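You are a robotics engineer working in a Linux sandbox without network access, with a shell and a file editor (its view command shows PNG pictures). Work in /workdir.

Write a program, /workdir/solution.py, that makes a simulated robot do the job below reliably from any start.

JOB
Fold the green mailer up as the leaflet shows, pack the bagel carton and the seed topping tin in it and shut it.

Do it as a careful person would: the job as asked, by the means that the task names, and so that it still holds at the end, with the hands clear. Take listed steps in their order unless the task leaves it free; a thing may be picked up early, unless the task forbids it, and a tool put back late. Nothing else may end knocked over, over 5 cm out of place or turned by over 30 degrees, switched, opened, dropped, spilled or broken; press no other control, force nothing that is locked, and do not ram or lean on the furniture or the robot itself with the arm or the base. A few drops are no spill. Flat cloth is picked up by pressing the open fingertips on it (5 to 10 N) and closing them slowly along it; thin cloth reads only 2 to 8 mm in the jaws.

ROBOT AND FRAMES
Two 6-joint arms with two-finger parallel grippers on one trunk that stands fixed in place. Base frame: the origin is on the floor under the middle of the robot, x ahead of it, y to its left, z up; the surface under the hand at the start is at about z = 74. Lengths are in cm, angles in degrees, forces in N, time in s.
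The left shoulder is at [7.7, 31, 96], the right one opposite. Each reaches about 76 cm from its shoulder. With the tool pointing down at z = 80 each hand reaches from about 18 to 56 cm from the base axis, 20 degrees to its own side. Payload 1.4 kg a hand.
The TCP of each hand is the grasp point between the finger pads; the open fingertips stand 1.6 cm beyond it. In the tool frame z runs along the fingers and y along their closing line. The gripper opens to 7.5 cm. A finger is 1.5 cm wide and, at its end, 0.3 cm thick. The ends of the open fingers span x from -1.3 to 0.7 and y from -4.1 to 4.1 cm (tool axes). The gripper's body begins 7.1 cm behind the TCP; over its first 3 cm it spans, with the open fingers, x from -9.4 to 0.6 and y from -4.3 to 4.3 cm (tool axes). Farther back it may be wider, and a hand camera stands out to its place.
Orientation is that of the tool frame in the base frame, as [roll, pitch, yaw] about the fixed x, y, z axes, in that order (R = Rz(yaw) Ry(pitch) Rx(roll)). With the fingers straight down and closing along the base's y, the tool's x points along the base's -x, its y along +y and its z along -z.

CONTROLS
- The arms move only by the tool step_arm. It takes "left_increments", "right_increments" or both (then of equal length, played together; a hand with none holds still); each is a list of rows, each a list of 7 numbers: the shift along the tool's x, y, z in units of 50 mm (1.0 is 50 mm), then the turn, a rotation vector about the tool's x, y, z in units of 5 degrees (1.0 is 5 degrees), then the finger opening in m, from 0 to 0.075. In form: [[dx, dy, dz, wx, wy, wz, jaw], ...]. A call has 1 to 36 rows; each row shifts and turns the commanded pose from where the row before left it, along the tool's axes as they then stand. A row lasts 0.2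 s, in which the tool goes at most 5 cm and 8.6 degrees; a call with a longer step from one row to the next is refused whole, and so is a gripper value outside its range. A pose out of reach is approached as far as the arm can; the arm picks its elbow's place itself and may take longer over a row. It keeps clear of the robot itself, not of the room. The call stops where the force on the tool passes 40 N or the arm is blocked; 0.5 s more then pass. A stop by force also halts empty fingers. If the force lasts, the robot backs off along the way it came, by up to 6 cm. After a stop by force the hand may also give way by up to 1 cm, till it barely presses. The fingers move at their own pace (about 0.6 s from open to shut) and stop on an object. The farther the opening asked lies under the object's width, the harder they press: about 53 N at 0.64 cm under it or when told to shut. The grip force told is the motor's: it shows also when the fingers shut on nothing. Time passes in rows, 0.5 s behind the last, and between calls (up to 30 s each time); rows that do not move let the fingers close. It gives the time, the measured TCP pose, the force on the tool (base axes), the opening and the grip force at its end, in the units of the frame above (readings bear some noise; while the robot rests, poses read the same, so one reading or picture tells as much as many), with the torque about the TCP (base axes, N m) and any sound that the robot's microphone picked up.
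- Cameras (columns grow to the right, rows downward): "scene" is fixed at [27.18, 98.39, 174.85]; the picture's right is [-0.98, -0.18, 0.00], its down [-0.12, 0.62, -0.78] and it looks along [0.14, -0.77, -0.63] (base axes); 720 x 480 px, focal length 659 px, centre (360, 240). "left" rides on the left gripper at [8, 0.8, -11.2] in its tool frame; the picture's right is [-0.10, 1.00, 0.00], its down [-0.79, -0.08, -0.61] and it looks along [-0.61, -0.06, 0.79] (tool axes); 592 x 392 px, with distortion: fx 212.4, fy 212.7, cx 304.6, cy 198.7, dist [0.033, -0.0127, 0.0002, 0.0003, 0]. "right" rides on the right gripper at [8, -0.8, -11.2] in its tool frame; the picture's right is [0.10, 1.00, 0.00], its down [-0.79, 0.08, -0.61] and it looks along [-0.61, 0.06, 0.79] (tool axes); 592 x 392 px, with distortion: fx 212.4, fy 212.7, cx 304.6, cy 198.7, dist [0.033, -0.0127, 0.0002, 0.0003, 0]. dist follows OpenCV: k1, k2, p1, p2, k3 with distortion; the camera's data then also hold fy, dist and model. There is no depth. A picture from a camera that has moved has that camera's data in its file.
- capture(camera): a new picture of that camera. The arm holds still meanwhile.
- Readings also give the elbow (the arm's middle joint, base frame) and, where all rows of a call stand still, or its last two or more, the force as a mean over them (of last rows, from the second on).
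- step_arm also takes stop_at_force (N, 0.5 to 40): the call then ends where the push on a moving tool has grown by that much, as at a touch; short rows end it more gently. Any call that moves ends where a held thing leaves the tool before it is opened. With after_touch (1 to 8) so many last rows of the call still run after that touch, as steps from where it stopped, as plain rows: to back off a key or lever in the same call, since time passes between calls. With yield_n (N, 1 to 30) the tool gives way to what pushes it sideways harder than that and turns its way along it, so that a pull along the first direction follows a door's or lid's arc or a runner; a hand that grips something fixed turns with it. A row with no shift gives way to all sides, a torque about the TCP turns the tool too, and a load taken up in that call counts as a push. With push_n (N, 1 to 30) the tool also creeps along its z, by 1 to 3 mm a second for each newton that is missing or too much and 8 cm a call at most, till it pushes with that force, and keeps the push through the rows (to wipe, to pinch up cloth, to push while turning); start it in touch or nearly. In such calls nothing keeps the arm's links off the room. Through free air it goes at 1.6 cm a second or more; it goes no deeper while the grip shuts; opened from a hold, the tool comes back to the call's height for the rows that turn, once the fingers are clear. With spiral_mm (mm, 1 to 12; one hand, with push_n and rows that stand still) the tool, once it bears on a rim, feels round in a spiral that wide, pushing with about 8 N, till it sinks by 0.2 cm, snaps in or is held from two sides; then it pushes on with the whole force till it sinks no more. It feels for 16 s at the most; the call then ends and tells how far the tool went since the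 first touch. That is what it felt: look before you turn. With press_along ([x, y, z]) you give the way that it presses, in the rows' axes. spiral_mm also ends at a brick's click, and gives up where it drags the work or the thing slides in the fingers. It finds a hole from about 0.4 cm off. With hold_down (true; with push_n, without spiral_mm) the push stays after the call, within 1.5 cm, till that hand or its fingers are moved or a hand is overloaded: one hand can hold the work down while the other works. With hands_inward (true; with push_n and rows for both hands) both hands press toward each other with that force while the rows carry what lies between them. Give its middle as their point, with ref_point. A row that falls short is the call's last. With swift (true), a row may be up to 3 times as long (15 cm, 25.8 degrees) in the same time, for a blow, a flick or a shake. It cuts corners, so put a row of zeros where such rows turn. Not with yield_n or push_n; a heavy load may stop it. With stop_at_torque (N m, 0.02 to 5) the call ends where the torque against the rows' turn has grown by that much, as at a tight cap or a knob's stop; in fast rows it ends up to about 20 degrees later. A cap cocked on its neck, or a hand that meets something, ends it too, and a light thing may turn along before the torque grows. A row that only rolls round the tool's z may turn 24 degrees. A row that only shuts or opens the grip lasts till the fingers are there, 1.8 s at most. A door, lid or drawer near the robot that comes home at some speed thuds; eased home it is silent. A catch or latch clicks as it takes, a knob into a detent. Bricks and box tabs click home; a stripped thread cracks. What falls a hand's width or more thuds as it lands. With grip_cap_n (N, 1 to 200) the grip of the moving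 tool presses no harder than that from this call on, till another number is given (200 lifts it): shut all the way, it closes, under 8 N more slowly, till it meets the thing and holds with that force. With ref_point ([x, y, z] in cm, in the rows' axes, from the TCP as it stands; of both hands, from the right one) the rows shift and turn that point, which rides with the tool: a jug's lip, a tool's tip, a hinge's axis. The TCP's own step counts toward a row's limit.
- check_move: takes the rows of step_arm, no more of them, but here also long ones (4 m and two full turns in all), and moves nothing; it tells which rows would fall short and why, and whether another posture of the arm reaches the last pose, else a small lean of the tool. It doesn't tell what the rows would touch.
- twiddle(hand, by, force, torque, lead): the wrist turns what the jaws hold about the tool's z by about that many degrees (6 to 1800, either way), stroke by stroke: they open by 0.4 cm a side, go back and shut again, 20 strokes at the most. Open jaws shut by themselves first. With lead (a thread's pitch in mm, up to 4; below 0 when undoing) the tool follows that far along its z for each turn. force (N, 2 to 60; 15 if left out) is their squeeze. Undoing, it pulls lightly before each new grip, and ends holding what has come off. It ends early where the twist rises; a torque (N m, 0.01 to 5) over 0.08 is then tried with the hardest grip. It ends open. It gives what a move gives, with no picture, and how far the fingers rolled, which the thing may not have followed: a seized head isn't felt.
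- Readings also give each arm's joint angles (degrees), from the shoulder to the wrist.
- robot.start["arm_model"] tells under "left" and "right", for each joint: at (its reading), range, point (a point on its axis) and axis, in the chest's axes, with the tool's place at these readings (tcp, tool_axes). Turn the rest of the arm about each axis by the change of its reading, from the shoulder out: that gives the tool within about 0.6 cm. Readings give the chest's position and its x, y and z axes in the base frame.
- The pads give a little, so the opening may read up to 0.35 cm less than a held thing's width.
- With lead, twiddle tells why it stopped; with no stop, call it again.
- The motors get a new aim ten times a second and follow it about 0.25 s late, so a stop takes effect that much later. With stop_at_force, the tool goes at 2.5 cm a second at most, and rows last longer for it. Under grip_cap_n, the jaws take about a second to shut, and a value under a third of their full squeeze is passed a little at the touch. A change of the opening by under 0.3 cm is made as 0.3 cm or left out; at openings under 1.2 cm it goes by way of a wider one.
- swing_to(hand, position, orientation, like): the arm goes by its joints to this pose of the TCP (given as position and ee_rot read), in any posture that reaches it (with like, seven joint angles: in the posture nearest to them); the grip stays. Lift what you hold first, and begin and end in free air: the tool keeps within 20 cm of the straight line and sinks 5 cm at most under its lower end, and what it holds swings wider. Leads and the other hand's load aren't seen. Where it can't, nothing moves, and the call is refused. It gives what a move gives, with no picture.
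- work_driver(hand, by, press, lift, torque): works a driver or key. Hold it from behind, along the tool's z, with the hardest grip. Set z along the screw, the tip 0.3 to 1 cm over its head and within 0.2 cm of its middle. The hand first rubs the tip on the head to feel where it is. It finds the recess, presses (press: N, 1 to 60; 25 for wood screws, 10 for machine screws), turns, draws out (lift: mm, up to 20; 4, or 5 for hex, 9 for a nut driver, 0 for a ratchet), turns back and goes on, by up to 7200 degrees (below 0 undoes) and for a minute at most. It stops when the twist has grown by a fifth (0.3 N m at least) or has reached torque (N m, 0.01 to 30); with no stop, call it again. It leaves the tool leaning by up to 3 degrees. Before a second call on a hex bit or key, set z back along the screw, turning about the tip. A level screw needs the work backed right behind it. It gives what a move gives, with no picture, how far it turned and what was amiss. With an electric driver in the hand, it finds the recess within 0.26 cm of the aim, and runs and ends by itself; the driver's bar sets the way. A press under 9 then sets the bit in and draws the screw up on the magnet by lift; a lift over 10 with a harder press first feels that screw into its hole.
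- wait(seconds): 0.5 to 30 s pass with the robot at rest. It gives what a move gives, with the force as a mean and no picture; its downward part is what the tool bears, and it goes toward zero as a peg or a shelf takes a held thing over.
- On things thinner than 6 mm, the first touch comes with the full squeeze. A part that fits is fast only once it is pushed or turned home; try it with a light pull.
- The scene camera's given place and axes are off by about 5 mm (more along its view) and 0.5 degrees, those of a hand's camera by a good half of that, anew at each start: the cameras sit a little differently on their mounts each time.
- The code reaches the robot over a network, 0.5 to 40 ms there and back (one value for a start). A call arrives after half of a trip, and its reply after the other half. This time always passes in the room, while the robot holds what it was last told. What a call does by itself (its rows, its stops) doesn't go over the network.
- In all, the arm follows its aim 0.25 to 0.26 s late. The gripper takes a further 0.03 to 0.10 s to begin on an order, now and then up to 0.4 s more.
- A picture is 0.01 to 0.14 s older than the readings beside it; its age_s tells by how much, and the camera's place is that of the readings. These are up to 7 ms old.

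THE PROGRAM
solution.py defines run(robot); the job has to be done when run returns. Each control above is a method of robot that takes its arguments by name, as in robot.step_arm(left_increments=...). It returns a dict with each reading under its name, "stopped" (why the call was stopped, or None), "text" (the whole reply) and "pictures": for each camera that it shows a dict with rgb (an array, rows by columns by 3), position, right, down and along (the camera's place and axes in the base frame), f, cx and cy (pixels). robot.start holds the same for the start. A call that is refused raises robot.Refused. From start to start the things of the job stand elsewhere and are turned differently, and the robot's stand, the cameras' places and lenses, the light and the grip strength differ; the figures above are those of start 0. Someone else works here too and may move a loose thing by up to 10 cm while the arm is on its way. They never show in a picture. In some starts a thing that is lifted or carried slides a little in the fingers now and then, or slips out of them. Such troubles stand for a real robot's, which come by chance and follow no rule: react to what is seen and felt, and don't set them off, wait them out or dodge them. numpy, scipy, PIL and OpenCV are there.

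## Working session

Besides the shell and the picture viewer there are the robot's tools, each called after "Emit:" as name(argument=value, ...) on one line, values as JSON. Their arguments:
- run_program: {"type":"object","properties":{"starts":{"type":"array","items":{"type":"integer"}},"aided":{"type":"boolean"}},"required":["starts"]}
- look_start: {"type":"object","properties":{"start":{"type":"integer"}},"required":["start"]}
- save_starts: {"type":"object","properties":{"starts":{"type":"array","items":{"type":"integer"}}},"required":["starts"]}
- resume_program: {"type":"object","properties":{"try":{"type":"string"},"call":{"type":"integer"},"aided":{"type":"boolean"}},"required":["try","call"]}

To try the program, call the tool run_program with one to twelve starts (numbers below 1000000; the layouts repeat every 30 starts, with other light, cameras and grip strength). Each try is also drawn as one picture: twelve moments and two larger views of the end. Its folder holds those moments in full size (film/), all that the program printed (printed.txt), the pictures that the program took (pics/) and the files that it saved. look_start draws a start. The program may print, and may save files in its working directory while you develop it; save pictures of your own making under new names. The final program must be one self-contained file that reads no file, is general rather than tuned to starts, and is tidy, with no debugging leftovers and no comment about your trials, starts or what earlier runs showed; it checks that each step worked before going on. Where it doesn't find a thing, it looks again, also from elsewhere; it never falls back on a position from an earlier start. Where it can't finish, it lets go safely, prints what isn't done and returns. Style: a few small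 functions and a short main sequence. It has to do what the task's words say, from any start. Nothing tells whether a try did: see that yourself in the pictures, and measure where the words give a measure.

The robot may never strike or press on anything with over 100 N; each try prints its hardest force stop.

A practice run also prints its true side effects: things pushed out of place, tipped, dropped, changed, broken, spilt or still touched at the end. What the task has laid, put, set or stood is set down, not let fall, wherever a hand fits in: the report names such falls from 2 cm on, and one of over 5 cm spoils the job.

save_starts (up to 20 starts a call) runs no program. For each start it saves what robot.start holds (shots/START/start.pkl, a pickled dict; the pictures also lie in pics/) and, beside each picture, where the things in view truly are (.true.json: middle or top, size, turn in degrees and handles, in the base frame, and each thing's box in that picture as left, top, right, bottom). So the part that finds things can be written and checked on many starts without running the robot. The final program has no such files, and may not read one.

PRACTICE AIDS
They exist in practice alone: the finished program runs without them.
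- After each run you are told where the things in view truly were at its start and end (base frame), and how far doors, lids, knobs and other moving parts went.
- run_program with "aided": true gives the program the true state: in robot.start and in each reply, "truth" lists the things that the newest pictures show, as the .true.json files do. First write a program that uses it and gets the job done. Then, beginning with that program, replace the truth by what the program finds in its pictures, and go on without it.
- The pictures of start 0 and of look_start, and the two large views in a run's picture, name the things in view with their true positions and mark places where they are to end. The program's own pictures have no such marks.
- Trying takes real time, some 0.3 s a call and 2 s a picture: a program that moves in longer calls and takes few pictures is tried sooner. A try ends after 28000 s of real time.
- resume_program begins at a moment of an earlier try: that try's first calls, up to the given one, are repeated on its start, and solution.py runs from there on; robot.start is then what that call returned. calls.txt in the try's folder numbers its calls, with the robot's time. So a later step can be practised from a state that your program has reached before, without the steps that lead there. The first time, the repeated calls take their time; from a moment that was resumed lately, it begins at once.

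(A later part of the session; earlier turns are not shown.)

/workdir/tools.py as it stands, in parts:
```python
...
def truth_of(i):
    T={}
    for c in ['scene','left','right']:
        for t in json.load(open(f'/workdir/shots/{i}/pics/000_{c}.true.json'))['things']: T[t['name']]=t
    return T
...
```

```bash
cd /workdir; cat src/f_items.py dry.py tools.py offline.py; ls runs | tail -70 | tr '\n' ' '
```

```text
# ---------------------------------------------------------------- the carton and the tin

class Item:
    """A thing to pack: its size, the arm that fetches it, and its (x, y, yaw) as last seen."""

    def __init__(self, name, size, arm):
        self.name, self.size, self.arm, self.pose = name, size, arm, None
        self.round, self.hold = size[0] == size[1], 0.4 * size[2]

    def grasp(self, pose):
        """Fingertip place and tool axes that take the item across its width, and their lean; None if out of reach."""
        arm, tip = self.arm, np.array([*pose[:2], TABLE + self.hold])
        inward = np.arctan2(*(arm.points[0] - tip)[1::-1]) / RAD
        yaws = [inward] if self.round else sorted((pose[2], pose[2] + 180), key=lambda yaw: abs(wrap(yaw - inward - 35 * arm.sign)))
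        for lean in (12, 20, 5, 28, 36, 44):
            for yaw in yaws:
                r = turn(Z, yaw) @ turn(Y, lean) @ frame(-Z, X)
                if all(arm.reaches(tip + up * Z, r) for up in (0, 8)):
                    return tip, r, lean


def pick(hands, item):
    """Takes the item from the table; gives the fingers' lean."""
    arm = item.arm
    tip, r, lean = item.grasp(item.pose)
    hands.play({arm: hands.swing(arm, tip + 7 * Z, r, 7.5)}, grip_cap_n=200)
    hands.go(arm, (tip + 2.5 * Z, r), (tip, r), speed=2)
    hands.settle(arm)
    hands.grip(arm, 0, 10)
    hands.go(arm, (tip + 2 * Z, r), (tip + 8 * Z, r), speed=2)
    return lean


def pack(bench, item, floor):
    """Sets the item down in the tray, with the hand tipped forward to keep the wrist off the lid."""
    hands, arm = bench.hands, item.arm
    v, w = 0.6, floor + item.hold + 0.3
    style = dict(lean=pick(hands, item), roll=90, fold=(np.array([0, v, w]), turn(X, 9)))
    hands.play({arm: hands.swing(arm, *bench.way(arm, (24, -2, 11), **style)[:2])})
    bench.go(arm, (10, -1, 10.5), (0, 0, 10), (0, v, 8.5), speed=2.5, **style)
    hands.settle(arm)
    bench.go(arm, (0, v, w + 1), (0, v, w), speed=1.2, **style)
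    jaw = item.size[1] + 0.8
    hands.grip(arm, jaw)
    bench.go(arm, (0, v, w + 2), (0, v, 7), (0, -1, 10.5), (26, -3, 13), jaw=jaw, speed=2, **style)
from offline import *
ZC=np.load('/workdir/tmp/coll.npy')
def spheres(a,q):
    p,r,P,A=a.chain(q); r=r*[1,a.sign,1]; z=ZC; T=z[12:].reshape(-1,4)
    d=P[3]-P[2]; n=np.cross(d/np.linalg.norm(d),A[3])
    c=[P[2]+d*k+n*(z[4]+z[5]*k) for k in (0.3,0.5,0.65,0.8,0.9)]+[P[3],(P[3]+P[4])/2,P[4],P[4]+A[4]*z[7]]
    return np.vstack([c,p+T[:,:3]@r.T]),np.r_[[z[0]]*5,z[1],z[2],z[3],z[6],T[:,3]]
NAMES=['fore']*5+['j4','j45','j5','j5b']+['fing']*2+['body']*4+['mot']*2+['cam']*2+['body']*4
def guard(L,ql,R,qr):
    (a,ra),(b,rb)=spheres(L,ql),spheres(R,qr)
    d=np.linalg.norm(a[:,None]-b,axis=-1)-ra[:,None]-rb; i,j=np.unravel_index(d.argmin(),d.shape)
    return d.min(),NAMES[i]+'/'+NAMES[j]
from scipy.spatial import cKDTree
import functools
def hexa(A,B,n=(9,3,8)):
    A,B=np.array(A,float),np.array(B,float); o=[]
    for t in np.linspace(0,1,n[2]):
        Q=A+(B-A)*t
        for a in np.linspace(0,1,n[0]):
            for c in np.linspace(0,1,n[1]): o.append((Q[0]*(1-a)+Q[1]*a)*(1-c)+(Q[3]*(1-a)+Q[2]*a)*c)
    return np.array(o)
def rect(x0,x1,y0,y1,z): return [[x0,y0,z],[x1,y0,z],[x1,y1,z],[x0,y1,z]]
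@functools.lru_cache(None)
def cloud(j):
    o=[]
    for s in (-1,1):
        B=rect(-9.4,0.6,s*j/2,s*(j/2+2.2),-5)
        o+=[hexa(rect(-.8,.7,s*j/2,s*(j/2+.3),1.6),B),hexa(B,rect(-9.4,0.6,s*j/2,s*(j/2+2.2),-6.8),(9,3,3))]
    o+=[hexa(rect(-9.4,.6,-4.5,4.5,-7),rect(-9.4,.6,-4.5,4.5,-8.6),(9,8,2)),hexa(rect(7,10.5,-2,2,-9.5),rect(7,10.5,-2,2,-13.5),(4,4,4))]
    o+=[np.array([[-4.4+3*np.cos(t),3*np.sin(t),z] for t in np.arange(0,6.28,.4) for z in np.arange(-9,-19,-1.2)]+[[x,0,-12.3] for x in range(-1,8)])]
    return np.vstack(o)
def hand(a,q,j):
    p,r=a.pose(q); return p+(cloud(round(float(j),1))-[0.1,0,1.6])@r.T
def touch(L,ql,jl,R,qr,jr):
    a,b=hand(L,ql,jl),hand(R,qr,jr); d=cKDTree(a).query(b)[0].min()
    for pts,(c,r) in ((a,spheres(R,qr)),(b,spheres(L,ql))):
        d=min(d,(np.linalg.norm(pts[:,None]-c[:9],axis=-1)-np.minimum(r[:9],4.6)).min())
    return d
def clearance(L,ql,R,qr): return guard(L,ql,R,qr)
BODY=np.array([[x,y,z] for x in (-9.4,-4.4,.6) for y in (-4.3,4.3) for z in (-7.1,-10)]+[[10,y,z] for y in (-2,2) for z in (-9.5,-13)]+[[-4.4+3.5*np.cos(t),3.5*np.sin(t),z] for t in np.arange(6) for z in (-13,-17,-21)])
LIDT=cKDTree([[u,5.66,w] for u in np.arange(-13.6,13.7,.4) for w in np.arange(6.5,23.2,.4) if abs(u)<7.9 or 8<w<16])
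def make(*parts,start=1,pose=(38,0,-90)):
    g=load(*parts); H=g['Hands']
    class Dry(H):
        log=[]; quiet=False
        def grip(s,a,jaw,cap=200): a.jaw=a.width=jaw; return 0.25
        def play(s,plans,**o):
            n=max(map(len,plans.values())); best=(99,''); phys=99; wr=99; lid=99; low=99; lim=99; trunk=99; path=[]
            for i in range(n):
                for a,rows in plans.items():
                    a.aim,a.jaw,f=rows[min(i,len(rows)-1)]; a.q=a.aim.copy(); a.width=a.jaw
                    a.cmd=a.q+(0 if f is None else np.asarray(f)@a.jacobian(a.q,a.pose()[0])[:3]/g['RAD']/100/g['STIFFNESS'])
                    p,r=a.pose(); pts=hand(a,a.q,a.jaw); low=min(low,pts[(pts-p)@r[:,2]<-4][:,2].min()-74); path.append(pts)
                    l=g['local'](pts); l=l[(abs(l[:,0])<14)&(l[:,2]>6.8)&(l[:,2]<23.2)]
                    if len(l): lid=min(lid,5.5-l[:,1].max())
                    c,rr=spheres(a,a.q); wr=min(wr,(LIDT.query(g['local'](c[5:9]))[0]-np.minimum(rr[5:9],4.6)).min())
                    for q in (a.q,a.cmd): c,rr=spheres(a,q); trunk=min(trunk,(c[5:,0]-rr[5:]).min()-9,(152-q[2])/2)
                    lim=min(lim,np.minimum(a.cmd-a.low,a.high-a.cmd).min())
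                phys=min(phys,touch(s.left,s.left.q,s.left.jaw,s.right,s.right.q,s.right.jaw))
                best=min(best,clearance(s.left,s.left.q,s.right,s.right.q),*[clearance(s.left,x,s.right,y) for x in (s.left.q,s.left.cmd) for y in (s.right.q,s.right.cmd)])
            s.log.append((best[0],low,lim,path))
            if not s.quiet:
                print('%2d rows'%n,' '.join(a.side[0].upper()+g['fmt'](g['local'](a.pose()[0]))+g['fmt'](a.q,0) for a in plans),'| guard %.1f %s phys %.1f low %.1f lim %.0f trunk %.0f lid %.1f wr %.1f'%(*best,phys,low,lim,trunk,lid,wr))
    h=Dry(Fake(pickle.load(open(f'/workdir/shots/{start}/start.pkl','rb'))))
    for a in h.arms: a.cmd=a.q.copy()
    g['DEV']['origin']=np.array(pose,float)
    return g,h,g['Bench'](h,None,pose)
def pair(b,l,r):
    """clearance and joint margins for two static (point, style) poses"""
    L,R=b.hands.arms; qs=[];ms=[]
    for a,(pt,st) in ((L,l),(R,r)):
        w=b.way(a,pt,**st); q,m=a.joints_for(w[0],w[1],np.array([30,30,90,40,90,0.])); qs.append(q); ms.append(m)
    return 'guard %.1f %s phys %.1f miss %.1f'%(*clearance(L,qs[0],R,qs[1]),touch(L,qs[0],l[1].get('jaw',0),R,qs[1],r[1].get('jaw',0)),max(ms))

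if __name__=='__main__':
    import sys
    pose=[float(x) for x in sys.argv[2].split(',')] if len(sys.argv)>2 else (39,0,-90)
    g,h,b=make(*sys.argv[1].split(','),pose=pose)
    class E:
        def take(s,n): pass
    b.eyes=E(); g['sync']=lambda b:None
    h.quiet=True
    for a in h.arms: b.go(a,(22,-5,14),lean=10,pitch=10,roll=30)
    h.quiet=False
    g['steps'](b)
import numpy as np, cv2, json, glob, pickle
def montage(paths, cols, out, scale=1.0, labels=None, crop=None):
    ims=[]
    for i,p in enumerate(paths):
        im=cv2.imread(p) if isinstance(p,str) else p.copy()
        if crop: im=im[crop[1]:crop[3],crop[0]:crop[2]]
        if scale!=1: im=cv2.resize(im,None,fx=scale,fy=scale,interpolation=cv2.INTER_AREA if scale<1 else cv2.INTER_CUBIC)
        im=np.ascontiguousarray(im)
        if labels: cv2.putText(im,str(labels[i]),(4,16),0,0.55,(0,255,255),2)
        ims.append(im)
    h=max(i.shape[0] for i in ims); w=max(i.shape[1] for i in ims)
    rows=(len(ims)+cols-1)//cols
    M=np.zeros((rows*h,cols*w,3),np.uint8)
    for i,im in enumerate(ims):
        r,c=divmod(i,cols); M[r*h:r*h+im.shape[0],c*w:c*w+im.shape[1]]=im
    cv2.imwrite(out,M)
def truth_of(i):
    T={}
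    for c in ['scene','left','right']:
        for t in json.load(open(f'/workdir/shots/{i}/pics/000_{c}.true.json'))['things']: T[t['name']]=t
    return T
def start_of(i): return pickle.load(open(f'/workdir/shots/{i}/start.pkl','rb'))
def loadpic(p):
    d=json.load(open(p[:-4]+'.json'))
    d={k:(np.array(v) if isinstance(v,list) else v) for k,v in d.items()}
    d['rgb']=cv2.imread(p)[:,:,::-1].copy(); return d
def proj(pic,P):
    d=P-pic['position']; z=d@pic['along']; x=d@pic['right']/z; y=d@pic['down']/z
    if 'dist' in pic:
        k1,k2,p1,p2,k3=pic['dist']; r=x*x+y*y; g=1+k1*r+k2*r*r+k3*r**3
        x,y=x*g+2*p1*x*y+p2*(r+2*x*x),y*g+p1*(r+2*y*y)+2*p2*x*y
    return np.stack([pic['cx']+pic['f']*x,pic['cy']+pic.get('fy',pic['f'])*y],-1)
import sys, os, pickle, numpy as np
def load(*parts):
    src = ''.join(open('/workdir/src/' + p).read() for p in ('a_head.py', 'b_arm.py', 'c_flat.py', 'dev.py') + parts)
    src = src.replace("LOG = open('log.txt', 'w')", "import sys; LOG = sys.stdout")
    g = {}; exec(compile(src, 'sol', 'exec'), g); return g
class Fake:
    def __init__(s, start): s.start = start
004_start17 005_start1 006_start1 006_start21 006_start4 007_start21 008_start1 009_start1 010_start1 011_start1 012_start1 013_start1 014_start1 015_start1 016_start1 017_start1 018_start1 019_start1 020_start17 020_start20 020_start21 020_start31 020_start4 021_start31 022_start31 023_start31 024_start31 025_start31 026_start1 027_start1 028_start1 029_start1 030_start1 031_start1 032_start1 033_start1 034_start1 035_start1 036_start1 037_start1 038_start1 039_start1 040_start1 041_start1 042_start1 043_start1 044_start1 045_start1 046_start1 047_start1 048_start1 049_start1 050_start1 051_start1 052_start1 053_start1 054_start1 055_start1 056_start1 057_start1 058_start1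 059_start1 060_start1 061_start1 062_start1 063_start1 064_start1 065_start1 066_start1 067_start1 
```

```bash
cd /workdir; for r in $(seq 18 67); do d=$(ls -d runs/0${r}_* 2>/dev/null | head -1); if [ -f $d/solution.py ]; then echo "=== $d"; awk '/^FROM/{p=1} p' $d/solution.py | head -40 | cut -c1-220; fi; done 2>/dev/null | head -330
```

```text
=== runs/018_start1
FROM = '/workdir/tmp/good1.pkl'
def steps(b):
    hands = b.hands; L, R = hands.arms
    b.go(R, (22, -5, 14), lean=10, pitch=10, roll=30)
    b.go(L, (0, 6.5, 5), lean=15, roll=90, jaw=7)
    b.press(L, 0, 6.5, 12, lean=15, roll=90)
    start, goal = b.pose.copy(), np.array([39, 0, -90.]); ways = []
    pull = np.array([0, 6.5, 0]) if start[1] < -1 else 0 * Z
    for k in np.linspace(0, 1, 9)[1:]:
        b.pose = start + k * (goal - start); ways.append(b.way(L, (0, 6.5, CARD), lean=15, roll=90, jaw=7, force=-12 * Z + 5 * np.array([1, 0.25, 0])))
    hands.go(L, *ways); b.rise(L, 4); sync(b); note(b.pose)
    b.go(L, (5.5, 6, 5), lean=32, roll=90, jaw=7)
    b.press(L, 5.5, 6, 15, lean=32, roll=90)
    front = Flap(4.5, FRONT, -Y, WALL)
    b.go(R, (4, -13, 8), lean=10, pitch=10, roll=90, jaw=7, finger=1)
    peel(b, R, front); crease(b, R, front, 20)
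    if not hasattr(hands, 'log'): save('front', hands, b.eyes, b.pose)
    b.eyes.take('right')
    crease_front_ear(b, R)
    b.eyes.take('right')
    ear = Flap(EAR, 8.4, X, 4.95)
    b.go(R, (16, 8, 9), lean=10, jaw=7, finger=-1)
    peel(b, R, ear); crease(b, R, ear, 30)
    b.go(R, (22, 0, 9), lean=10, jaw=7, finger=-1)
    peel(b, R, Flap(16, 0, X, 6.45))
    b.eyes.take('right')
=== runs/019_start1
FROM = '/workdir/runs/018_start1/front.pkl'
def fin(b, arm, finger):
    p, r = arm.pose(); return local(p + finger * arm.width / 2 * r[:, 1] * arm.sign)
def ang(n): return DEV['truth'].get('green mailer ' + n, {}).get('now')
def steps(b):
    hands = b.hands; L, R = hands.arms
    import io; global LOG
    front = Flap(4.5, FRONT, -Y, WALL); at = front.at
    b.go(R, (4, -13, 12), lean=10, pitch=10, roll=90, jaw=7, finger=1); b.eyes.take('right')
    note(sorted(DEV['truth']))
    for lean_, down, push in [(0, 5, 4), (8, 5, 7), (8, 5, 4)]:
        st = dict(jaw=7, finger=1, roll=90, lean=lean_, pitch=10)
        def do(*pts, **k):
            st.update(k); keep_ = LOG; globals()['LOG'] = io.StringIO(); b.go(R, *pts, **st); globals()['LOG'] = keep_
            note(DEV['n'], fmt(fin(b, R, 1), 2), 'F', fmt(local(R.force) - local(0 * X)), ang('front wall'))
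        note('variant', lean_, down, push)
        do(at(0, 1.2, 3), at(0, 1.0, 1), at(0, 0.9, 0.4), at(0, 0.8))
        do(at(0, 0.8, down=down))
        do(at(0, 0.3, push=1, down=down), at(0, push=2, down=down))
        do(at(0, push=push, down=down))
        do(at(0, push=push, down=1))
        do(at(2, push=push))
        do(at(7, push=push))
        do(at(15, push=push), pitch=6)
        do(at(25, push=push), pitch=0)
        do(at(35, push=push), pitch=-5)
        do(at(42, 1.0), at(30, 2.0), pitch=5)
        if (ang('front wall') or 0) > 5: break
=== runs/020_start17
=== runs/021_start31
=== runs/022_start31
=== runs/023_start31
=== runs/024_start31
=== runs/025_start31
=== runs/026_start1
FROM = '/workdir/runs/018_start1/front.pkl'
def steps(b):
    hands = b.hands; L, R = hands.arms
    b.go(L, (5.5, 6, 2), (5.5, 8, 3), lean=32, roll=90, jaw=7); b.press(L, 5.5, 8, 15, lean=32, roll=90)
    ear = Flap(EAR, -8.9, X, 4.95)
    b.go(R, (16, -8, 10), lean=10, jaw=7, finger=-1); b.eyes.take('right')
    peel(b, R, ear)
    lift_by_ear(b, R, ear)
    front = Flap(5, FRONT, -Y, WALL, lean=18)
    b.go(R, (12, -13.5, 7), (5, -13.5, 5), lean=18, pitch=10, roll=90)
    crease(b, R, front, 14)
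    if not hasattr(hands, 'log'): save('front', hands, b.eyes, b.pose)
    b.eyes.take('right')
    crease_front_ear(b, R)
    b.eyes.take('right')
=== runs/027_start1
FROM = '018_start1', 'front'
def steps(b):
    hands = b.hands; L, R = hands.arms
    b.go(L, (5.5, 6, 2), (5.5, 8, 3), lean=32, roll=90, jaw=7); b.press(L, 5.5, 8, 15, lean=32, roll=90)
    ear = Flap(EAR, -8.9, X, 4.95)
    b.go(R, (16, -8, 10), lean=10, jaw=7, finger=-1); b.eyes.take('right')
    peel(b, R, ear)
    lift_by_ear(b, R, ear)
    front = Flap(5, FRONT, -Y, WALL, lean=18)
    b.go(R, (12, -13.5, 7), (5, -13.5, 5), lean=18, pitch=10, roll=90)
    slow(b); at = front.at
    b.go(R, *slip_under(front, 14), *[at(angle, -1.4) for angle in (35, 55, 75)], **front.style)
=== runs/028_start1
FROM = '018_start1', 'front'
def steps(b):
    hands = b.hands; L, R = hands.arms
    b.go(L, (5.5, 6, 2), (5.5, 8, 3), lean=32, roll=90, jaw=7); b.press(L, 5.5, 8, 15, lean=32, roll=90)
    ear = Flap(EAR, -8.9, X, 4.95)
    b.go(R, (16, -8, 10), lean=10, jaw=7, finger=-1); b.eyes.take('right')
    for _ in range(4):
        peel(b, R, ear)
        if ang('right front ear') > 8: break
    lift_by_ear(b, R, ear)
    front = Flap(5, FRONT, -Y, WALL, 1.8, lean=18)
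    b.go(R, (12, -13.5, 7), (5, -13.5, 5), lean=18, pitch=10, roll=90)
    slow(b); at = front.at
    b.go(R, *slip_under(front, 14), *[at(angle, -1.4) for angle in (35, 55, 75)], **front.style)
=== runs/029_start1
FROM = '028_start1', 38
def steps(b):
    hands = b.hands; L, R = hands.arms
    front = Flap(5, FRONT, -Y, 6.05, 1.8, lean=18)
    if dry(b):
        b.press(L, 5.5, 8, 15, lean=32, roll=90); b.go(R, (5, -13.5, 5), lean=18, pitch=10, roll=90)
    slow(b); at = front.at
    b.go(R, at(15, 1.5, tilt=16), at(15, 0.8, -0.7), at(17, 0.3, -0.7), *[at(a, 0.2, -0.7, push=1.5) for a in (20, 26, 35, 45, 60)], at(75, 0, -0.9), 
         *[at(a, -1.2) for a in (90, 110, 130, 150)], at(163, -1.2, 0.2), at(169, -1.2, 0.2), at(171, -1.2, 0.2), **front.style)
    b.go(R, at(150, -1.2, tilt=16), at(120, -1.2), at(90, -0.8), at(70, 0), at(70, 3), **front.style)
    b.eyes.take('right'); b.eyes.take('scene')
=== runs/030_start1
FROM = '028_start1', 38
def steps(b):
    hands = b.hands; L, R = hands.arms
    front = Flap(4, FRONT, -Y, 6.05, 1.8, lean=0)
    if dry(b):
        b.press(L, 5.5, 8, 15, lean=32, roll=90); b.go(R, (5, -13.5, 5), lean=18, pitch=10, roll=90)
    slow(b); at = front.at
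    b.go(R, at(15, 1.5, tilt=28), at(6, 0.4), at(7, -0.3), at(15, -0.8), *[at(a, -1.2) for a in (25, 35, 45, 60)], at(75, -1.2, tilt=25, lean=5), at(90, -1.2, tilt=20, lean=10),
         *[at(a, -1.2, tilt=16, lean=18) for a in (100, 110, 120, 130, 150)], at(163, -1.2, 0.2), at(169, -1.2, 0.2), at(171, -1.2, 0.2), **front.style)
    b.go(R, at(150, -1.2, tilt=16, lean=18), at(120, -1.2), at(90, -0.8), at(70, 0), at(70, 3), **front.style)
    b.eyes.take('right'); b.eyes.take('scene')
=== runs/031_start1
FROM = '028_start1', 38
def steps(b):
    hands = b.hands; L, R = hands.arms
    front = Flap(3, FRONT, -Y, 6.05, 1.8, lean=8)
    if dry(b):
        b.press(L, 5.5, 8, 15, lean=32, roll=90); b.go(R, (5, -13.5, 5), lean=18, pitch=10, roll=90)
    b.rise(L, 3); b.press(L, 1, 6, 22, lean=30, roll=90)
    slow(b); at = front.at
    b.go(R, at(15, 1.5, tilt=27), at(6, 0.4), at(18, 0, -1.3), *[at(a, 0, -1.3, lift=f, push=0.5) for a, f in ((25, 1), (35, 2), (45, 3), (60, 3), (75, 3))],
         *[at(a, -1.2, lift=3, lean=l) for a, l in ((90, 8), (100, 10), (110, 12), (120, 14), (130, 16), (150, 18))], at(163, -1.2, 0.2), at(169, -1.2, 0.2), at(171, -1.2, 0.2), **front.style)
    b.go(R, at(150, -1.2, tilt=27, lean=18), at(120, -1.2), at(90, -0.8), at(70, 0), at(70, 3), **front.style)
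    b.eyes.take('right'); b.eyes.take('scene')
=== runs/032_start1
FROM = '018_start1', 'front'
def steps(b):
    hands = b.hands; L, R = hands.arms
    b.go(L, (5.5, 6, 2), (5, 2, 3), lean=30, roll=90, jaw=7); b.press(L, 5, 2, 18, lean=30, roll=90)
    ear = Flap(EAR, 8.7, X, 4.95, pitch=10)
    b.go(R, (16, 8, 10), lean=10, pitch=10, jaw=7, finger=-1)
    if not dry(b): b.eyes.take('right')
    for _ in range(4):
        peel(b, R, ear)
        if dry(b) or ang('right back ear') > 8: break
    crease(b, R, ear, 32)
    b.go(R, (14, 6, 10), lean=10, pitch=20)
    b.rise(L)
    start_front_wall(b)
    b.rise(L)
    if not dry(b): b.eyes.take('right'); b.eyes.take('scene')
=== runs/033_start1
FROM = '032_start1', 40
def steps(b):
    hands = b.hands; L, R = hands.arms
    start_front_wall(b)
    crease_front_wall(b)
    slow(b)
    crease_front_ear(b, R)
    if not dry(b): b.eyes.take('right'); b.eyes.take('scene')
=== runs/034_start1
FROM = '032_start1', 40
def steps(b):
    hands = b.hands; L, R = hands.arms
    start_front_wall(b)
    slow(b)
    crease_front_wall(b)
    if not dry(b): b.eyes.take('right'); b.eyes.take('scene')
=== runs/035_start1
FROM = '034_start1', 75
def steps(b):
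    hands = b.hands; L, R = hands.arms
    if dry(b): b.press(L, 2, 6.4, 22, lean=30, roll=90); b.go(R, (3.5, -8.7, 8.5), lean=8, pitch=27, roll=90)
    slow(b)
    crease_front_ear(b, R)
    if not dry(b): b.eyes.take('right'); b.eyes.take('scene')
=== runs/036_start1
FROM = '034_start1', 75
def steps(b):
    hands = b.hands; L, R = hands.arms
    if dry(b): b.press(L, 2, 6.4, 22, lean=30, roll=90); b.go(R, (3.5, -8.7, 8.5), lean=8, pitch=27, roll=90)
    b.go(R, (11, -9.5, 10), lean=30, roll=90)
    b.rise(L, 9); hold_front_wall(b, L)
    slow(b)
    crease_front_ear(b, R)
    if not dry(b): b.eyes.take('right'); b.eyes.take('scene')
=== runs/037_start1
FROM = '018_start1', 'front'
def steps(b):
    hands = b.hands; L, R = hands.arms
    aside(b, L); aside(b, R)
    back_ear(b, L, R); back_ear(b, R, L)
    b.look()
    start_front_wall(b); b.look()
    crease_front_wall(b)
    for arm, other in ((R, L), (L, R)):
        aside(b, arm, 2); b.rise(other, 9); b.look()
        hold_front_wall(b, other); b.look()
        crease_front_ear(b, arm)
        let_go(b, other)
        aside(b, other, 6)
    aside(b, L, 2); b.look()
    raise_back_wall(b)
    b.look(L, R)
=== runs/038_start1
FROM = '037_start1', 63
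def steps(b):
    hands = b.hands; L, R = hands.arms
    hands.grip(R, 4)
    crease_front_wall(b)
    for arm, other in ((R, L), (L, R)):
        aside(b, arm, 2); b.rise(other, 9); b.look()
        hold_front_wall(b, other); b.look()
        crease_front_ear(b, arm)
        let_go(b, other)
        aside(b, other, 6)
    aside(b, L, 2); b.look()
    slow(b)
    raise_back_wall(b)
    b.look(L, R)
=== runs/039_start1
FROM = '038_start1', 112
def steps(b):
    hands = b.hands; L, R = hands.arms
    slow(b)
    hands.grip(L, 0, 4)
    b.go(L, *[back_grasp(a, 15 + 0.33 * min(a, 90), min(5, 1.5 + a / 6)) for a in (5, 15, 25, 40, 55, 70, 80, 87, 92, 97)])
    b.look(L, R)
=== runs/040_start1
FROM = '038_start1', 102
def steps(b):
    hands = b.hands; L, R = hands.arms
    slow(b)
    raise_back_wall(b)
    b.look(L, R)
=== runs/041_start1
FROM = '040_start1', 126
def steps(b):
    hands = b.hands; L, R = hands.arms
    def tilt(a): b.go(L, *[(EAR, 2.9, 3.5, dict(fold=(np.array([SIDE, 0, 0]), turn(Y, a)), force=-4 * Z * (a == 0)))] * 2, pitch=51)
    if dry(b): tilt(0)
    slow(b)
    roll_side(b, R, tilt)
    b.look(L, R)
=== runs/042_start1
FROM = '041_start1', 155
def steps(b):
    hands = b.hands; L, R = hands.arms
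    st = dict(lean=0, pitch=36)
    hands.send({R: [(*R.command, 1.6)]}); 
    hands.send({R: [(*R.command, 2.2)]})
    hands.send({R: [(*R.command, 3.0)]}); b.look(R)
    note(hands.heard[-900:])
=== runs/043_start1
FROM = '041_start1', 155
def steps(b):
    hands = b.hands; L, R = hands.arms
    st = dict(lean=0, pitch=36)
    b.go(R, (8.9, 0, 2.2), jaw=0, **st)
    b.go(R, (8.6, 0, 2.2), jaw=1.6, **st)
    b.go(R, (8.5, 0, 2.2), jaw=2.4, **st)
    b.go(R, (8.2, 0, 2.2), jaw=3.4, **st)
    b.go(R, (7.6, 0, 2.2), jaw=4.6, **st)
    b.go(R, (7.0, 0, 2.2), jaw=6, **st)
    b.look(R)
    for j in (4.6, 3.4, 2.4, 1.6, 0): b.go(R, (9.6 - max(j, 1.2) / 2, 0, 3.2), jaw=j, **st)
    hands.grip(R, 0)
    for f in (4, 8, 12, 16): b.go(R, (9, 0, 3.2), jaw=0, force=-f * Z, **st)
    b.look(R)
=== runs/044_start1
FROM = '041_start1', 155
def steps(b):
    hands = b.hands; L, R = hands.arms
    st = dict(lean=0, pitch=36)
    b.go(R, (8.9, 0, 2.2), jaw=0, **st)
    b.go(R, (8.7, 0, 2.2), jaw=1.6, **st)
    for j in (1.3, 1.0):
        b.go(R, (8.9, 0, 2.2), jaw=j, **st)
        b.go(R, (8.9, 0, 2.2), jaw=j, **st)
    b.go(R, (8.7, 0, 2.2), jaw=1.8, **st)
    for k in range(4): b.go(R, (8.9, 0, 2.2), jaw=0, grip=3, **st)
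    b.go(R, (8.7, 0, 2.2), jaw=1.8, grip=200, **st)
    b.go(R, (8.5, 0, 3.2), jaw=2.4, **st)
    for f, w in ((1, 3.2), (2, 3.2), (3, 3.2), (4, 3.2), (4, 2.9), (4, 2.6), (4, 2.3), (4, 2.0)): b.go(R, (9.7, 0, w), jaw=2.4, force=f * X, **st)
    b.go(R, (9, 0, 2.2), jaw=2.4, **st)
    b.go(R, (8.5, 0, 2.2), jaw=3.4, **st)
    b.look(R)
=== runs/045_start1
FROM = '041_start1', 155
def steps(b):
    hands = b.hands; L, R = hands.arms
    st = dict(lean=0, pitch=36)
    b.go(R, (8.9, 0, 2.2), jaw=0, **st)
    b.go(R, (8.7, 0, 2.2), jaw=1.6, **st)
    for j in (1.3, 1.0):
        b.go(R, (8.9, 0, 2.2), jaw=j, **st)
        b.go(R, (8.9, 0, 2.2), jaw=j, **st)
    b.go(R, (8.7, 0, 2.2), jaw=1.8, **st)
    for k in range(4): b.go(R, (8.9, 0, 2.2), jaw=0, grip=3, **st)
    b.go(R, (8.7, 0, 2.2), jaw=1.8, grip=200, **st)
    b.go(R, (8.5, 0, 3.2), jaw=2.4, **st)
    for f, w in ((1, 3.2), (2, 3.2), (3, 3.2), (4, 3.2), (4, 2.9), (4, 2.6), (4, 2.3), (4, 2.0)): b.go(R, (9.7, 0, w), jaw=2.4, force=f * X, **st)
    b.go(R, (9, 0, 2.2), jaw=2.4, **st)
    b.go(R, (8.5, 0, 2.2), jaw=3.4, **st)
    b.look(R)
=== runs/046_start1
FROM = '045_start1', 179
def steps(b):
    hands = b.hands; L, R = hands.arms
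    st = dict(lean=0, pitch=36)
    b.go(R, (9, -2, 5), (9, -3, 9), jaw=3.4, **st)
    st = dict(lean=20, pitch=15, roll=60, jaw=0)
    b.go(R, (9, -1, 9), (8.8, -1, 7.5), **st)
    for f in (0, 3, 6, 10, 15, 20, 25): b.go(R, (8.8, -1, 6.7), force=-f * Z, **st)
    b.go(R, (8.8, -1, 7.5), (8.8, -1, 10), **st)
    b.look(R)
=== runs/047_start1
FROM = '041_start1', 155
def steps(b):
    hands = b.hands; L, R = hands.arms
    st = dict(lean=0, pitch=36)
```

View /workdir/start0/pics/000_scene.png

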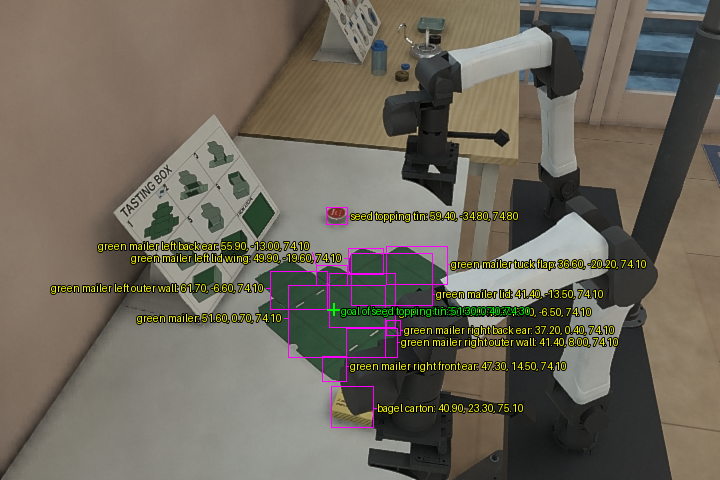

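```bash
cd /workdir; for r in $(seq 50 66); do d=$(ls -d runs/0${r}_* 2>/dev/null | head -1); if [ -f $d/solution.py ]; then echo "=== $d"; awk '/^FROM/{p=1} p' $d/solution.py | head -24 | cut -c1-200; fi; done 2>/dev/null | head -220
```

```text
=== runs/050_start1
FROM = '049_start1', 167
def steps(b):
    hands = b.hands; L, R = hands.arms
    def say(): note('   ', ang('right outer wall'), ang('right wall top'), ang('right inner wall'), DEV['truth']['green mailer']['centre'], ang('back wall'))
    sync(b)
    st = dict(lean=0, pitch=36)
    b.go(R, (9, -2, 5), (9, -3, 9), jaw=2.6, **st); say()
    st = dict(lean=0, pitch=15, roll=90, jaw=0)
    b.go(R, (9, -1, 9), (8.8, -1, 7.5), **st); say()
    for f in (0, 3, 6, 10, 15, 20, 25): b.go(R, (8.8, -1, 6.7), force=-f * Z, **st); say()
    b.go(R, (8.8, -1, 7.5), (8.8, -1, 10), **st); say()
    b.look(R)
=== runs/051_start1
FROM = '041_start1', 149
def steps(b):
    hands = b.hands; L, R = hands.arms
    def say(): note('   ', ang('right outer wall'), ang('right wall top'), ang('right inner wall'), DEV['truth']['green mailer']['centre'], ang('back wall'))
    st = dict(lean=0, pitch=36)
    b.go(R, (8.2, 0, 2.6), jaw=2.6, **st); say()
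    b.go(R, (8.6, 0, 2.8), jaw=1.8, **st); say()
    b.go(R, (9.0, 0, 2.8), jaw=0, grip=8, **st); say()
    hands.grip(R, 0, 8); say()
    for w, f in ((2.8, 5), (2.6, 10), (2.2, 14), (1.8, 16), (1.4, 18)): b.go(R, (9.0, 0, w), jaw=0, force=-f * Z, **st); say()
    hands.go(R, R.pose())
    hands.grip(R, 2.6); say()
    b.look(R)
=== runs/052_start1
FROM = '041_start1', 155
def steps(b):
    hands = b.hands; L, R = hands.arms
    def say(): note('   ', ang('right outer wall'), ang('right wall top'), ang('right inner wall'), DEV['truth']['green mailer']['centre'], hands.heard.split('right_grip_force: ')[-1][:5])
    st = dict(lean=0, pitch=36)
    b.go(R, (8.9, 0, 2.3), jaw=0, **st); say()
    b.go(R, (9.0, 0, 2.3), jaw=0, grip=7, **st); say()
    hands.grip(R, 0, 7); say()
    for w, f in ((2.3, 5), (2.3, 10), (2.2, 14), (2.0, 16), (1.6, 18)): b.go(R, (9.0, 0, w), jaw=0, force=-f * Z, **st); say()
    hands.go(R, R.pose())
    hands.grip(R, 2.6); say()
    b.look(R)
=== runs/053_start1
FROM = '052_start1', 165
def steps(b):
    hands = b.hands; L, R = hands.arms
    def say(): note('   ', ang('right outer wall'), ang('right wall top'), ang('right inner wall'), DEV['truth']['green mailer']['centre'], hands.heard.split('right_grip_force: ')[-1][:4])
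    st = dict(lean=0, pitch=36)
    b.go(R, (9.0, 0, 2.4), jaw=2, **st); say()
    hands.grip(R, 0, 8); say()
    for w, f in ((2.4, 5), (2.4, 10), (2.3, 14), (2.1, 16), (1.8, 18)): b.go(R, (9.0, 0, w), jaw=0, force=-f * Z, **st); say()
    hands.go(R, R.pose())
    hands.grip(R, 2.6); say()
    b.look(R)
=== runs/054_start1
FROM = '040_start1', 126
def steps(b):
    hands = b.hands; L, R = hands.arms
    if dry(b): b.go(L, (EAR, 2.9, 3.5), pitch=51); hands.heard = 'click'
    roll_side(b, R, L, (EAR, 2.9, 3.5), 51)
    if not dry(b): lock_side(b, R)
    b.look(R)
    hold_side(b, R)
    let_go(b, L, 3)
    b.go(L, (EAR, 0, 7), (EAR + 1, -2, 10), (18, -3, 12, dict(pitch=30)), pitch=51, jaw=3)
    b.look(L)
    roll_side(b, L, R, (EAR, 0, 2.6), 36)
    if not dry(b): lock_side(b, L)
    b.look(L)
=== runs/055_start1
FROM = '040_start1', 126
def steps(b):
    hands = b.hands; L, R = hands.arms
    if dry(b): b.go(L, (EAR, 2.9, 3.5), pitch=51); hands.heard = 'click'
    roll_side(b, R, L, (EAR, 2.9, 3.5), 51)
    if not dry(b): lock_side(b, R)
    b.look(R)
    hold_side(b, R)
    let_go(b, L, 3)
    b.go(L, (EAR, 0, 7), (EAR + 1, -2, 10), (18, -3, 12, dict(pitch=30)), pitch=51, jaw=3)
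    b.look(L)
    roll_side(b, L, R, (EAR, 0, 2.6), 36)
    if not dry(b): lock_side(b, L)
    b.look(L)
=== runs/056_start1
FROM = '040_start1', 126
def steps(b):
    hands = b.hands; L, R = hands.arms
    if dry(b): b.go(L, (EAR, 2.9, 3.5), pitch=51); hands.heard = 'click'
    roll_side(b, R, L, (EAR, 2.9, 3.5), 51)
    if not dry(b): lock_side(b, R)
    b.look(R)
    hold_side(b, R)
    let_go(b, L, 3)
    b.go(L, (EAR, 0, 7), (EAR + 1, -2, 10), (18, -3, 12, dict(pitch=30)), pitch=51, jaw=3)
    b.look(L)
    roll_side(b, L, R, (EAR, 0, 2.6), 36)
    if not dry(b): lock_side(b, L)
    b.look(L)
=== runs/057_start1
FROM = '040_start1', 126
def steps(b):
    hands = b.hands; L, R = hands.arms
    if dry(b): b.go(L, (EAR, 2.9, 3.5), pitch=51); hands.heard = 'click'
    roll_side(b, R, L, (EAR, 2.9, 3.5), 51)
    if not dry(b): lock_side(b, R)
    b.look(R)
    hold_side(b, R)
    let_go(b, L, 3)
    b.go(L, (EAR, 0, 7), (EAR + 1, -2, 10), (18, -3, 12, dict(pitch=30)), pitch=51, jaw=3)
    b.look(L)
    roll_side(b, L, R, (EAR, 0, 2.6), 36)
    if not dry(b): lock_side(b, L)
    b.look(L)
=== runs/058_start1
FROM = '057_start1', 193
def steps(b):
    hands = b.hands; L, R = hands.arms
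    if dry(b): hold_side(b, R); b.go(L, (9, -3, 9), pitch=36)
    let_go(b, R, 3)
    b.go(R, (EAR, -2, 5), (EAR, -3, 9), (18, -3, 12), jaw=3, pitch=36)
    b.go(L, (8.8, -1, 9), (8.8, -1, 7.3), *[(8.8, -1, 6.6, dict(force=-f * Z)) for f in (5, 12, 20, 20, 0)], (8.8, -1, 9), pitch=15, roll=90)
    b.look(L)
    hold_lid(b, L)
    b.look(R)
    crease_wing(b, R)
    b.look(R)
    hands.grip(L, 4); b.go(L, (10, BACK, 14), (18, BACK, 15), jaw=4, **BESIDE)
    crease_wing(b, L)
    b.look(L)
    leave_lid(b, R); b.look(R)
    leave_lid(b, L); b.look(L)
=== runs/059_start1
FROM = '058_start1', 198
def true_item(b, name, size, arm):
    it = Item(name, size, arm)
    t = dict(centre=(49.2, 28.5) if arm.sign < 0 else (47.7, -26.5), yaw=33) if dry(b) else DEV['truth'][name]
    it.pose = np.array([*t['centre'][:2], t['yaw']]); note(name, t); return it
def steps(b):
    hands = b.hands; L, R = hands.arms
    b.go(L, (26, -4, 13), lean=15, roll=90); b.go(R, (26, -4, 13), lean=15, roll=90)
    b.look()
    pack(b, true_item(b, 'bagel carton', (11.8, 5.6, 2.2), L), CARD)
    b.look(L)
    pack(b, true_item(b, 'seed topping tin', (5.4, 5.4, 1.7), R), CARD + 2.2)
    b.look(R)
=== runs/060_start1
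FROM = '058_start1', 198
def true_item(b, name, size, arm):
    it = Item(name, size, arm)
    t = dict(centre=(49.2, 28.5) if arm.sign < 0 else (47.7, -26.5), yaw=33) if dry(b) else DEV['truth'][name]
    it.pose = np.array([*t['centre'][:2], t['yaw']]); note(name, t); return it
def steps(b):
    hands = b.hands; L, R = hands.arms
    b.go(L, (26, -4, 13), lean=15, roll=90); b.go(R, (26, -4, 13), lean=15, roll=90)
    b.look()
    pack(b, true_item(b, 'bagel carton', (11.8, 5.6, 2.2), L), CARD)
    b.look(L)
    pack(b, true_item(b, 'seed topping tin', (5.4, 5.4, 1.7), R), CARD + 2.2)
    b.look(R)
=== runs/061_start1
FROM = '060_start1', 232
def steps(b):
    hands = b.hands; L, R = hands.arms
    if not dry(b):
        hold_lid(b, L)
        b.look(R)
        crease_wing(b, R)
        b.look(R)
        hands.grip(L, 4); b.go(L, (10, BACK, 14), (18, BACK, 15), jaw=4, **BESIDE)
        crease_wing(b, L)
        b.look(L)
        leave_lid(b, R); b.look(R)
        leave_lid(b, L); b.look(L)
    b.go(L, (22, -3, 14), lean=30, roll=60)
    b.look(L)
    if not dry(b): slow(b)
    tuck_in(b, R)
    b.look(L)
    press_lid(b, R)
    b.look(L)
=== runs/062_start1
FROM = '061_start1', 255
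def steps(b):
    hands = b.hands; L, R = hands.arms
    hold_tray(b, L)
    b.look(R)
    if not dry(b): slow(b)
    tuck_in(b, R)
    slow(b, False)
    b.go(L, (8.75, -0.5, 6.8), (11, -1, 10), (22, -3, 14), lean=38, pitch=8)
    b.look(L)
    if not dry(b): slow(b)
    press_lid(b, R)
    b.look(L)
=== runs/063_start1
FROM = '062_start1', 257
def steps(b):
    hands = b.hands; L, R = hands.arms
    if dry(b): hold_tray(b, L)
    else: slow(b)
    tuck_in(b, R)
    b.look(R)
=== runs/064_start1
FROM = '062_start1', 257
def steps(b):
    hands = b.hands; L, R = hands.arms
    if dry(b): hold_tray(b, L)
    else: slow(b)
    tuck_in(b, R)
    b.look(R)
=== runs/065_start1
FROM = '062_start1', 257
def steps(b):
    hands = b.hands; L, R = hands.arms
    if dry(b): hold_tray(b, L)
    crease_tuck(b, R)
    b.look(R)
    if not dry(b): slow(b)
    shut_lid(b, R)
    b.look(R)
=== runs/066_start1
```

```bash
cd /workdir; cat runs/018_start1/log.txt | head -22 | cut -c1-220; cat runs/018_start1/printed.txt | tail -20 | cut -c1-400; ls runs/018_start1; cat tmp/plans.py; python3 -c "
from tools import *
for i in range(30):
    T=truth_of(i); m=T['green mailer']; c=T.get('bagel carton',{}); t=T.get('seed topping tin',{})
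    print(i, m['centre'][:2], m['yaw'], '| C', c.get('centre',[0,0])[:2], c.get('yaw'), '| T', t.get('centre',[0,0])[:2])
print(sorted(T)); print(T['green mailer'])"
```

```text
17 t20 R(22.0 -4.8 13.9) e(-0.0 0.2 -0.1) F(0 4 -1) j0.0 M(37.5 -7.0 -91)  
18 t23 L(0.0 6.6 5.1) e(0.0 0.1 0.1) F(-8 -10 0) j7.0 M(37.5 -7.0 -91)  
19 t24 L(-0.1 6.3 0.2) e(-0.1 -0.2 -0.1) F(-5 -7 10) j7.0 M(37.5 -7.0 -91)  
20 t27 L(-7.1 7.5 0.1) e(0.1 -0.3 -0.2) F(8 2 10) j7.0 M(38.3 -2.0 -91)  
21 t28 L(-7.0 7.4 3.8) e(0.1 -0.2 -0.3) F(-2 -3 -2) j7.0 M(38.3 -2.0 -91)  
[ 38.3  -2.  -91. ]
22 t29 L(-5.7 5.8 4.7) e(-0.2 -0.2 -0.3) F(3 7 -1) j7.0 M(38.3 -2.0 -91)  
23 t31 L(-5.7 5.7 0.2) e(-0.2 -0.3 -0.1) F(1 -3 13) j7.0 M(38.3 -2.0 -91)  
24 t33 R(4.2 -9.5 8.4) e(0.1 0.1 -0.1) F(5 -3 1) j7.0 M(38.3 -2.0 -91)  
25 t36 R(4.6 -8.2 0.8) e(-0.0 0.3 0.2) F(3 -6 3) j7.0 M(38.4 -2.0 -91)  
26 t38 R(4.5 -9.4 4.4) e(-0.0 -0.1 -0.1) F(-5 5 -2) j7.0 M(38.4 -2.0 -91)  
27 t43 R(4.5 -0.8 0.4) e(-0.0 -0.0 0.2) F(2 -3 4) j0.0 M(38.4 -2.0 -91)  
28 t44 R(4.6 -8.8 8.7) e(0.0 0.0 0.0) F(-1 1 -5) j0.0 M(38.4 -2.0 -91)  
SAVED front at call 28
30 t48 R(6.6 -7.4 2.7) e(0.1 -0.1 -0.1) F(-1 6 -4) j7.5 M(38.4 -2.0 -91)  
31 t50 R(5.7 -5.9 2.8) e(0.0 -0.1 -0.0) F(1 -3 0) j0.7 M(38.4 -2.0 -91)  
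32 t52 R(10.6 -5.7 8.9) e(-0.0 0.1 -0.1) F(-1 -0 -4) j6.0 M(38.4 -2.0 -91)  
34 t55 R(12.6 7.9 9.8) e(0.0 -0.0 0.2) F(-0 -5 0) j7.0 M(38.4 -2.0 -91)  
35 t58 R(10.5 8.1 0.5) e(-0.0 -0.3 -0.1) F(7 -6 1) j7.1 M(38.4 -2.0 -91)  
36 t60 R(11.8 7.9 3.1) e(0.2 -0.5 -0.7) F(-3 5 -2) j7.0 M(38.4 -2.0 -91) rbe=11  
37 t64 R(5.9 8.7 0.6) e(0.5 0.3 0.5) F(2 -3 4) j0.0 M(38.4 -2.0 -91) rbe=172  
38 t66 R(11.5 8.3 7.2) e(-0.2 -0.1 -0.2) F(0 -5 -2) j0.0 M(38.4 -2.0 -91) rbe=89  
calls.txt
dev.pkl
end.pkl
film
film.png
front.pkl
log.txt
pics
printed.txt
solution.py
import sys; sys.path.insert(0,'/workdir')
from tools import *
from offline import *
g=load('e_moves.py')
ims=[]
k=2.6
for i in range(30):
    pic=start_of(i)['pictures']['scene']
    xs=np.arange(105,8,-1/k); ys=np.arange(62,-62,-1/k)
    P=np.stack([*np.meshgrid(ys,xs)[::-1],np.full((len(xs),len(ys)),74.)],-1)
    px=proj(pic,P).astype(np.float32)
    im=cv2.remap(pic['rgb'][:,:,::-1].copy(),px[...,0],px[...,1],cv2.INTER_LINEAR)
    im=np.clip(im*(170/np.percentile(im,80)),0,255).astype(np.uint8)
    f=lambda x,y:(int((62-y)*k),int((105-x)*k))
    o=g['OUTLINE']@g['turn']([0,0,1],-90)[:2,:2].T+[39,0]
    cv2.polylines(im,[np.array([f(*p) for p in o])],True,(0,0,255),1)
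    ims.append(im)
montage(ims,6,'/workdir/tmp/m.png',1,list(range(30)))
0 [51.6, 0.7] 144.0 | C [40.9, 23.3] 174.0 | T [59.4, -34.8]
1 [37.5, -7.0] -91.0 | C [49.2, 28.5] 33.0 | T [47.7, -26.5]
2 [52.1, -19.0] 38.0 | C [57.1, 22.1] -165.0 | T [56.2, -43.6]
3 [43.3, -11.9] 45.0 | C [56.2, 24.9] -47.0 | T [60.6, -44.1]
4 [43.9, -7.9] -110.0 | C [47.8, 22.9] -54.0 | T [49.8, -30.1]
5 [50.5, 4.5] 122.0 | C [60.8, 37.1] 13.0 | T [67.5, -24.2]
6 [37.9, -8.3] -36.0 | C [53.2, 22.1] -36.0 | T [42.1, -42.3]
7 [36.9, 3.9] -55.0 | C [61.9, 33.4] 11.0 | T [31.6, -19.1]
8 [36.5, 9.7] -114.0 | C [38.2, 45.2] 148.0 | T [33.2, -17.8]
9 [47.8, 6.2] -146.0 | C [52.4, 29.0] -24.0 | T [50.5, -41.3]
10 [43.1, -16.3] 62.0 | C [42.3, 21.3] 73.0 | T [33.0, -45.8]
11 [43.2, -9.9] -112.0 | C [42.3, 27.2] 29.0 | T [43.8, -39.5]
12 [35.0, -1.2] -125.0 | C [26.9, 26.4] -73.0 | T [33.9, -42.1]
13 [41.2, -4.6] 15.0 | C [46.3, 34.8] 45.0 | T [45.0, -31.2]
14 [38.3, -12.7] -14.0 | C [32.3, 32.1] 145.0 | T [47.5, -41.3]
15 [33.4, -6.3] -58.0 | C [38.2, 25.1] 175.0 | T [35.2, -39.5]
16 [34.8, -3.0] -127.0 | C [48.3, 30.5] 86.0 | T [29.8, -44.8]
17 [46.4, 2.2] -86.0 | C [45.0, 44.2] 13.0 | T [38.1, -24.6]
18 [41.3, -10.3] -115.0 | C [32.3, 18.2] -128.0 | T [44.2, -33.4]
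19 [47.1, -4.1] -139.0 | C [39.6, 23.3] 93.0 | T [36.5, -30.5]
20 [46.4, -5.0] -85.0 | C [51.9, 32.2] -96.0 | T [65.1, -36.6]
21 [36.9, 1.4] -62.0 | C [38.1, 30.0] -174.0 | T [36.8, -31.8]
22 [34.2, -14.4] -106.0 | C [27.9, 19.5] 107.0 | T [36.1, -43.4]
23 [42.6, -0.1] 167.0 | C [49.5, 29.8] 142.0 | T [42.7, -36.3]
24 [45.4, -0.6] -10.0 | C [45.8, 37.3] 92.0 | T [55.1, -31.3]
25 [44.5, -23.5] -14.0 | C [33.4, 28.3] -153.0 | T [35.7, -54.3]
26 [39.1, -8.3] -165.0 | C [50.8, 31.2] -133.0 | T [56.4, -40.9]
27 [47.3, -17.5] -44.0 | C [49.2, 20.6] 158.0 | T [46.5, -41.7]
28 [41.9, -17.9] 34.0 | C [31.2, 18.8] -90.0 | T [28.7, -48.7]
29 [44.3, -3.2] -60.0 | C [33.9, 27.6] -98.0 | T [49.5, -31.2]
['bagel carton', 'green mailer', 'green mailer back wall', 'green mailer front wall', 'green mailer inside', 'green mailer left back ear', 'green mailer left front ear', 'green mailer left inner wall', 'green mailer left lid wing', 'green mailer left outer wall', 'green mailer left wall top', 'green mailer lid', 'green mailer right front ear', 'green mailer right outer wall', 'seed topping tin']
{'name': 'green mailer', 'centre': [44.3, -3.2, 74.1], 'size': [18.6, 11.3, 0.3], 'yaw': -60.0, 'tilt': 0, 'foot_top_z': [74.0, 74.3], 'box': [452, 172, 558, 240]}
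```

```bash
cd /workdir; python3 tmp/plans.py; python3 -c "
import cv2; print(cv2.imread('tmp/m.png').shape)"; cat runs/018_start1/calls.txt | head -5; ls runs/067_start1 runs/067_start1/film
```

```text
(1265, 1938, 3)
1 2.1 s step_arm
2 2.1 s capture
3 6.0 s step_arm
4 6.0 s capture
5 6.0 s capture
runs/067_start1:
calls.txt
dev.pkl
film
film.png
log.txt
pics
printed.txt
solution.py

runs/067_start1/film:
00_393s.png
01_393s.png
02_393s.png
03_414s.png
04_414s.png
05_414s.png
06_414s.png
07_414s.png
08_414s.png
09_429s.png
10_429s.png
11_429s.png
```

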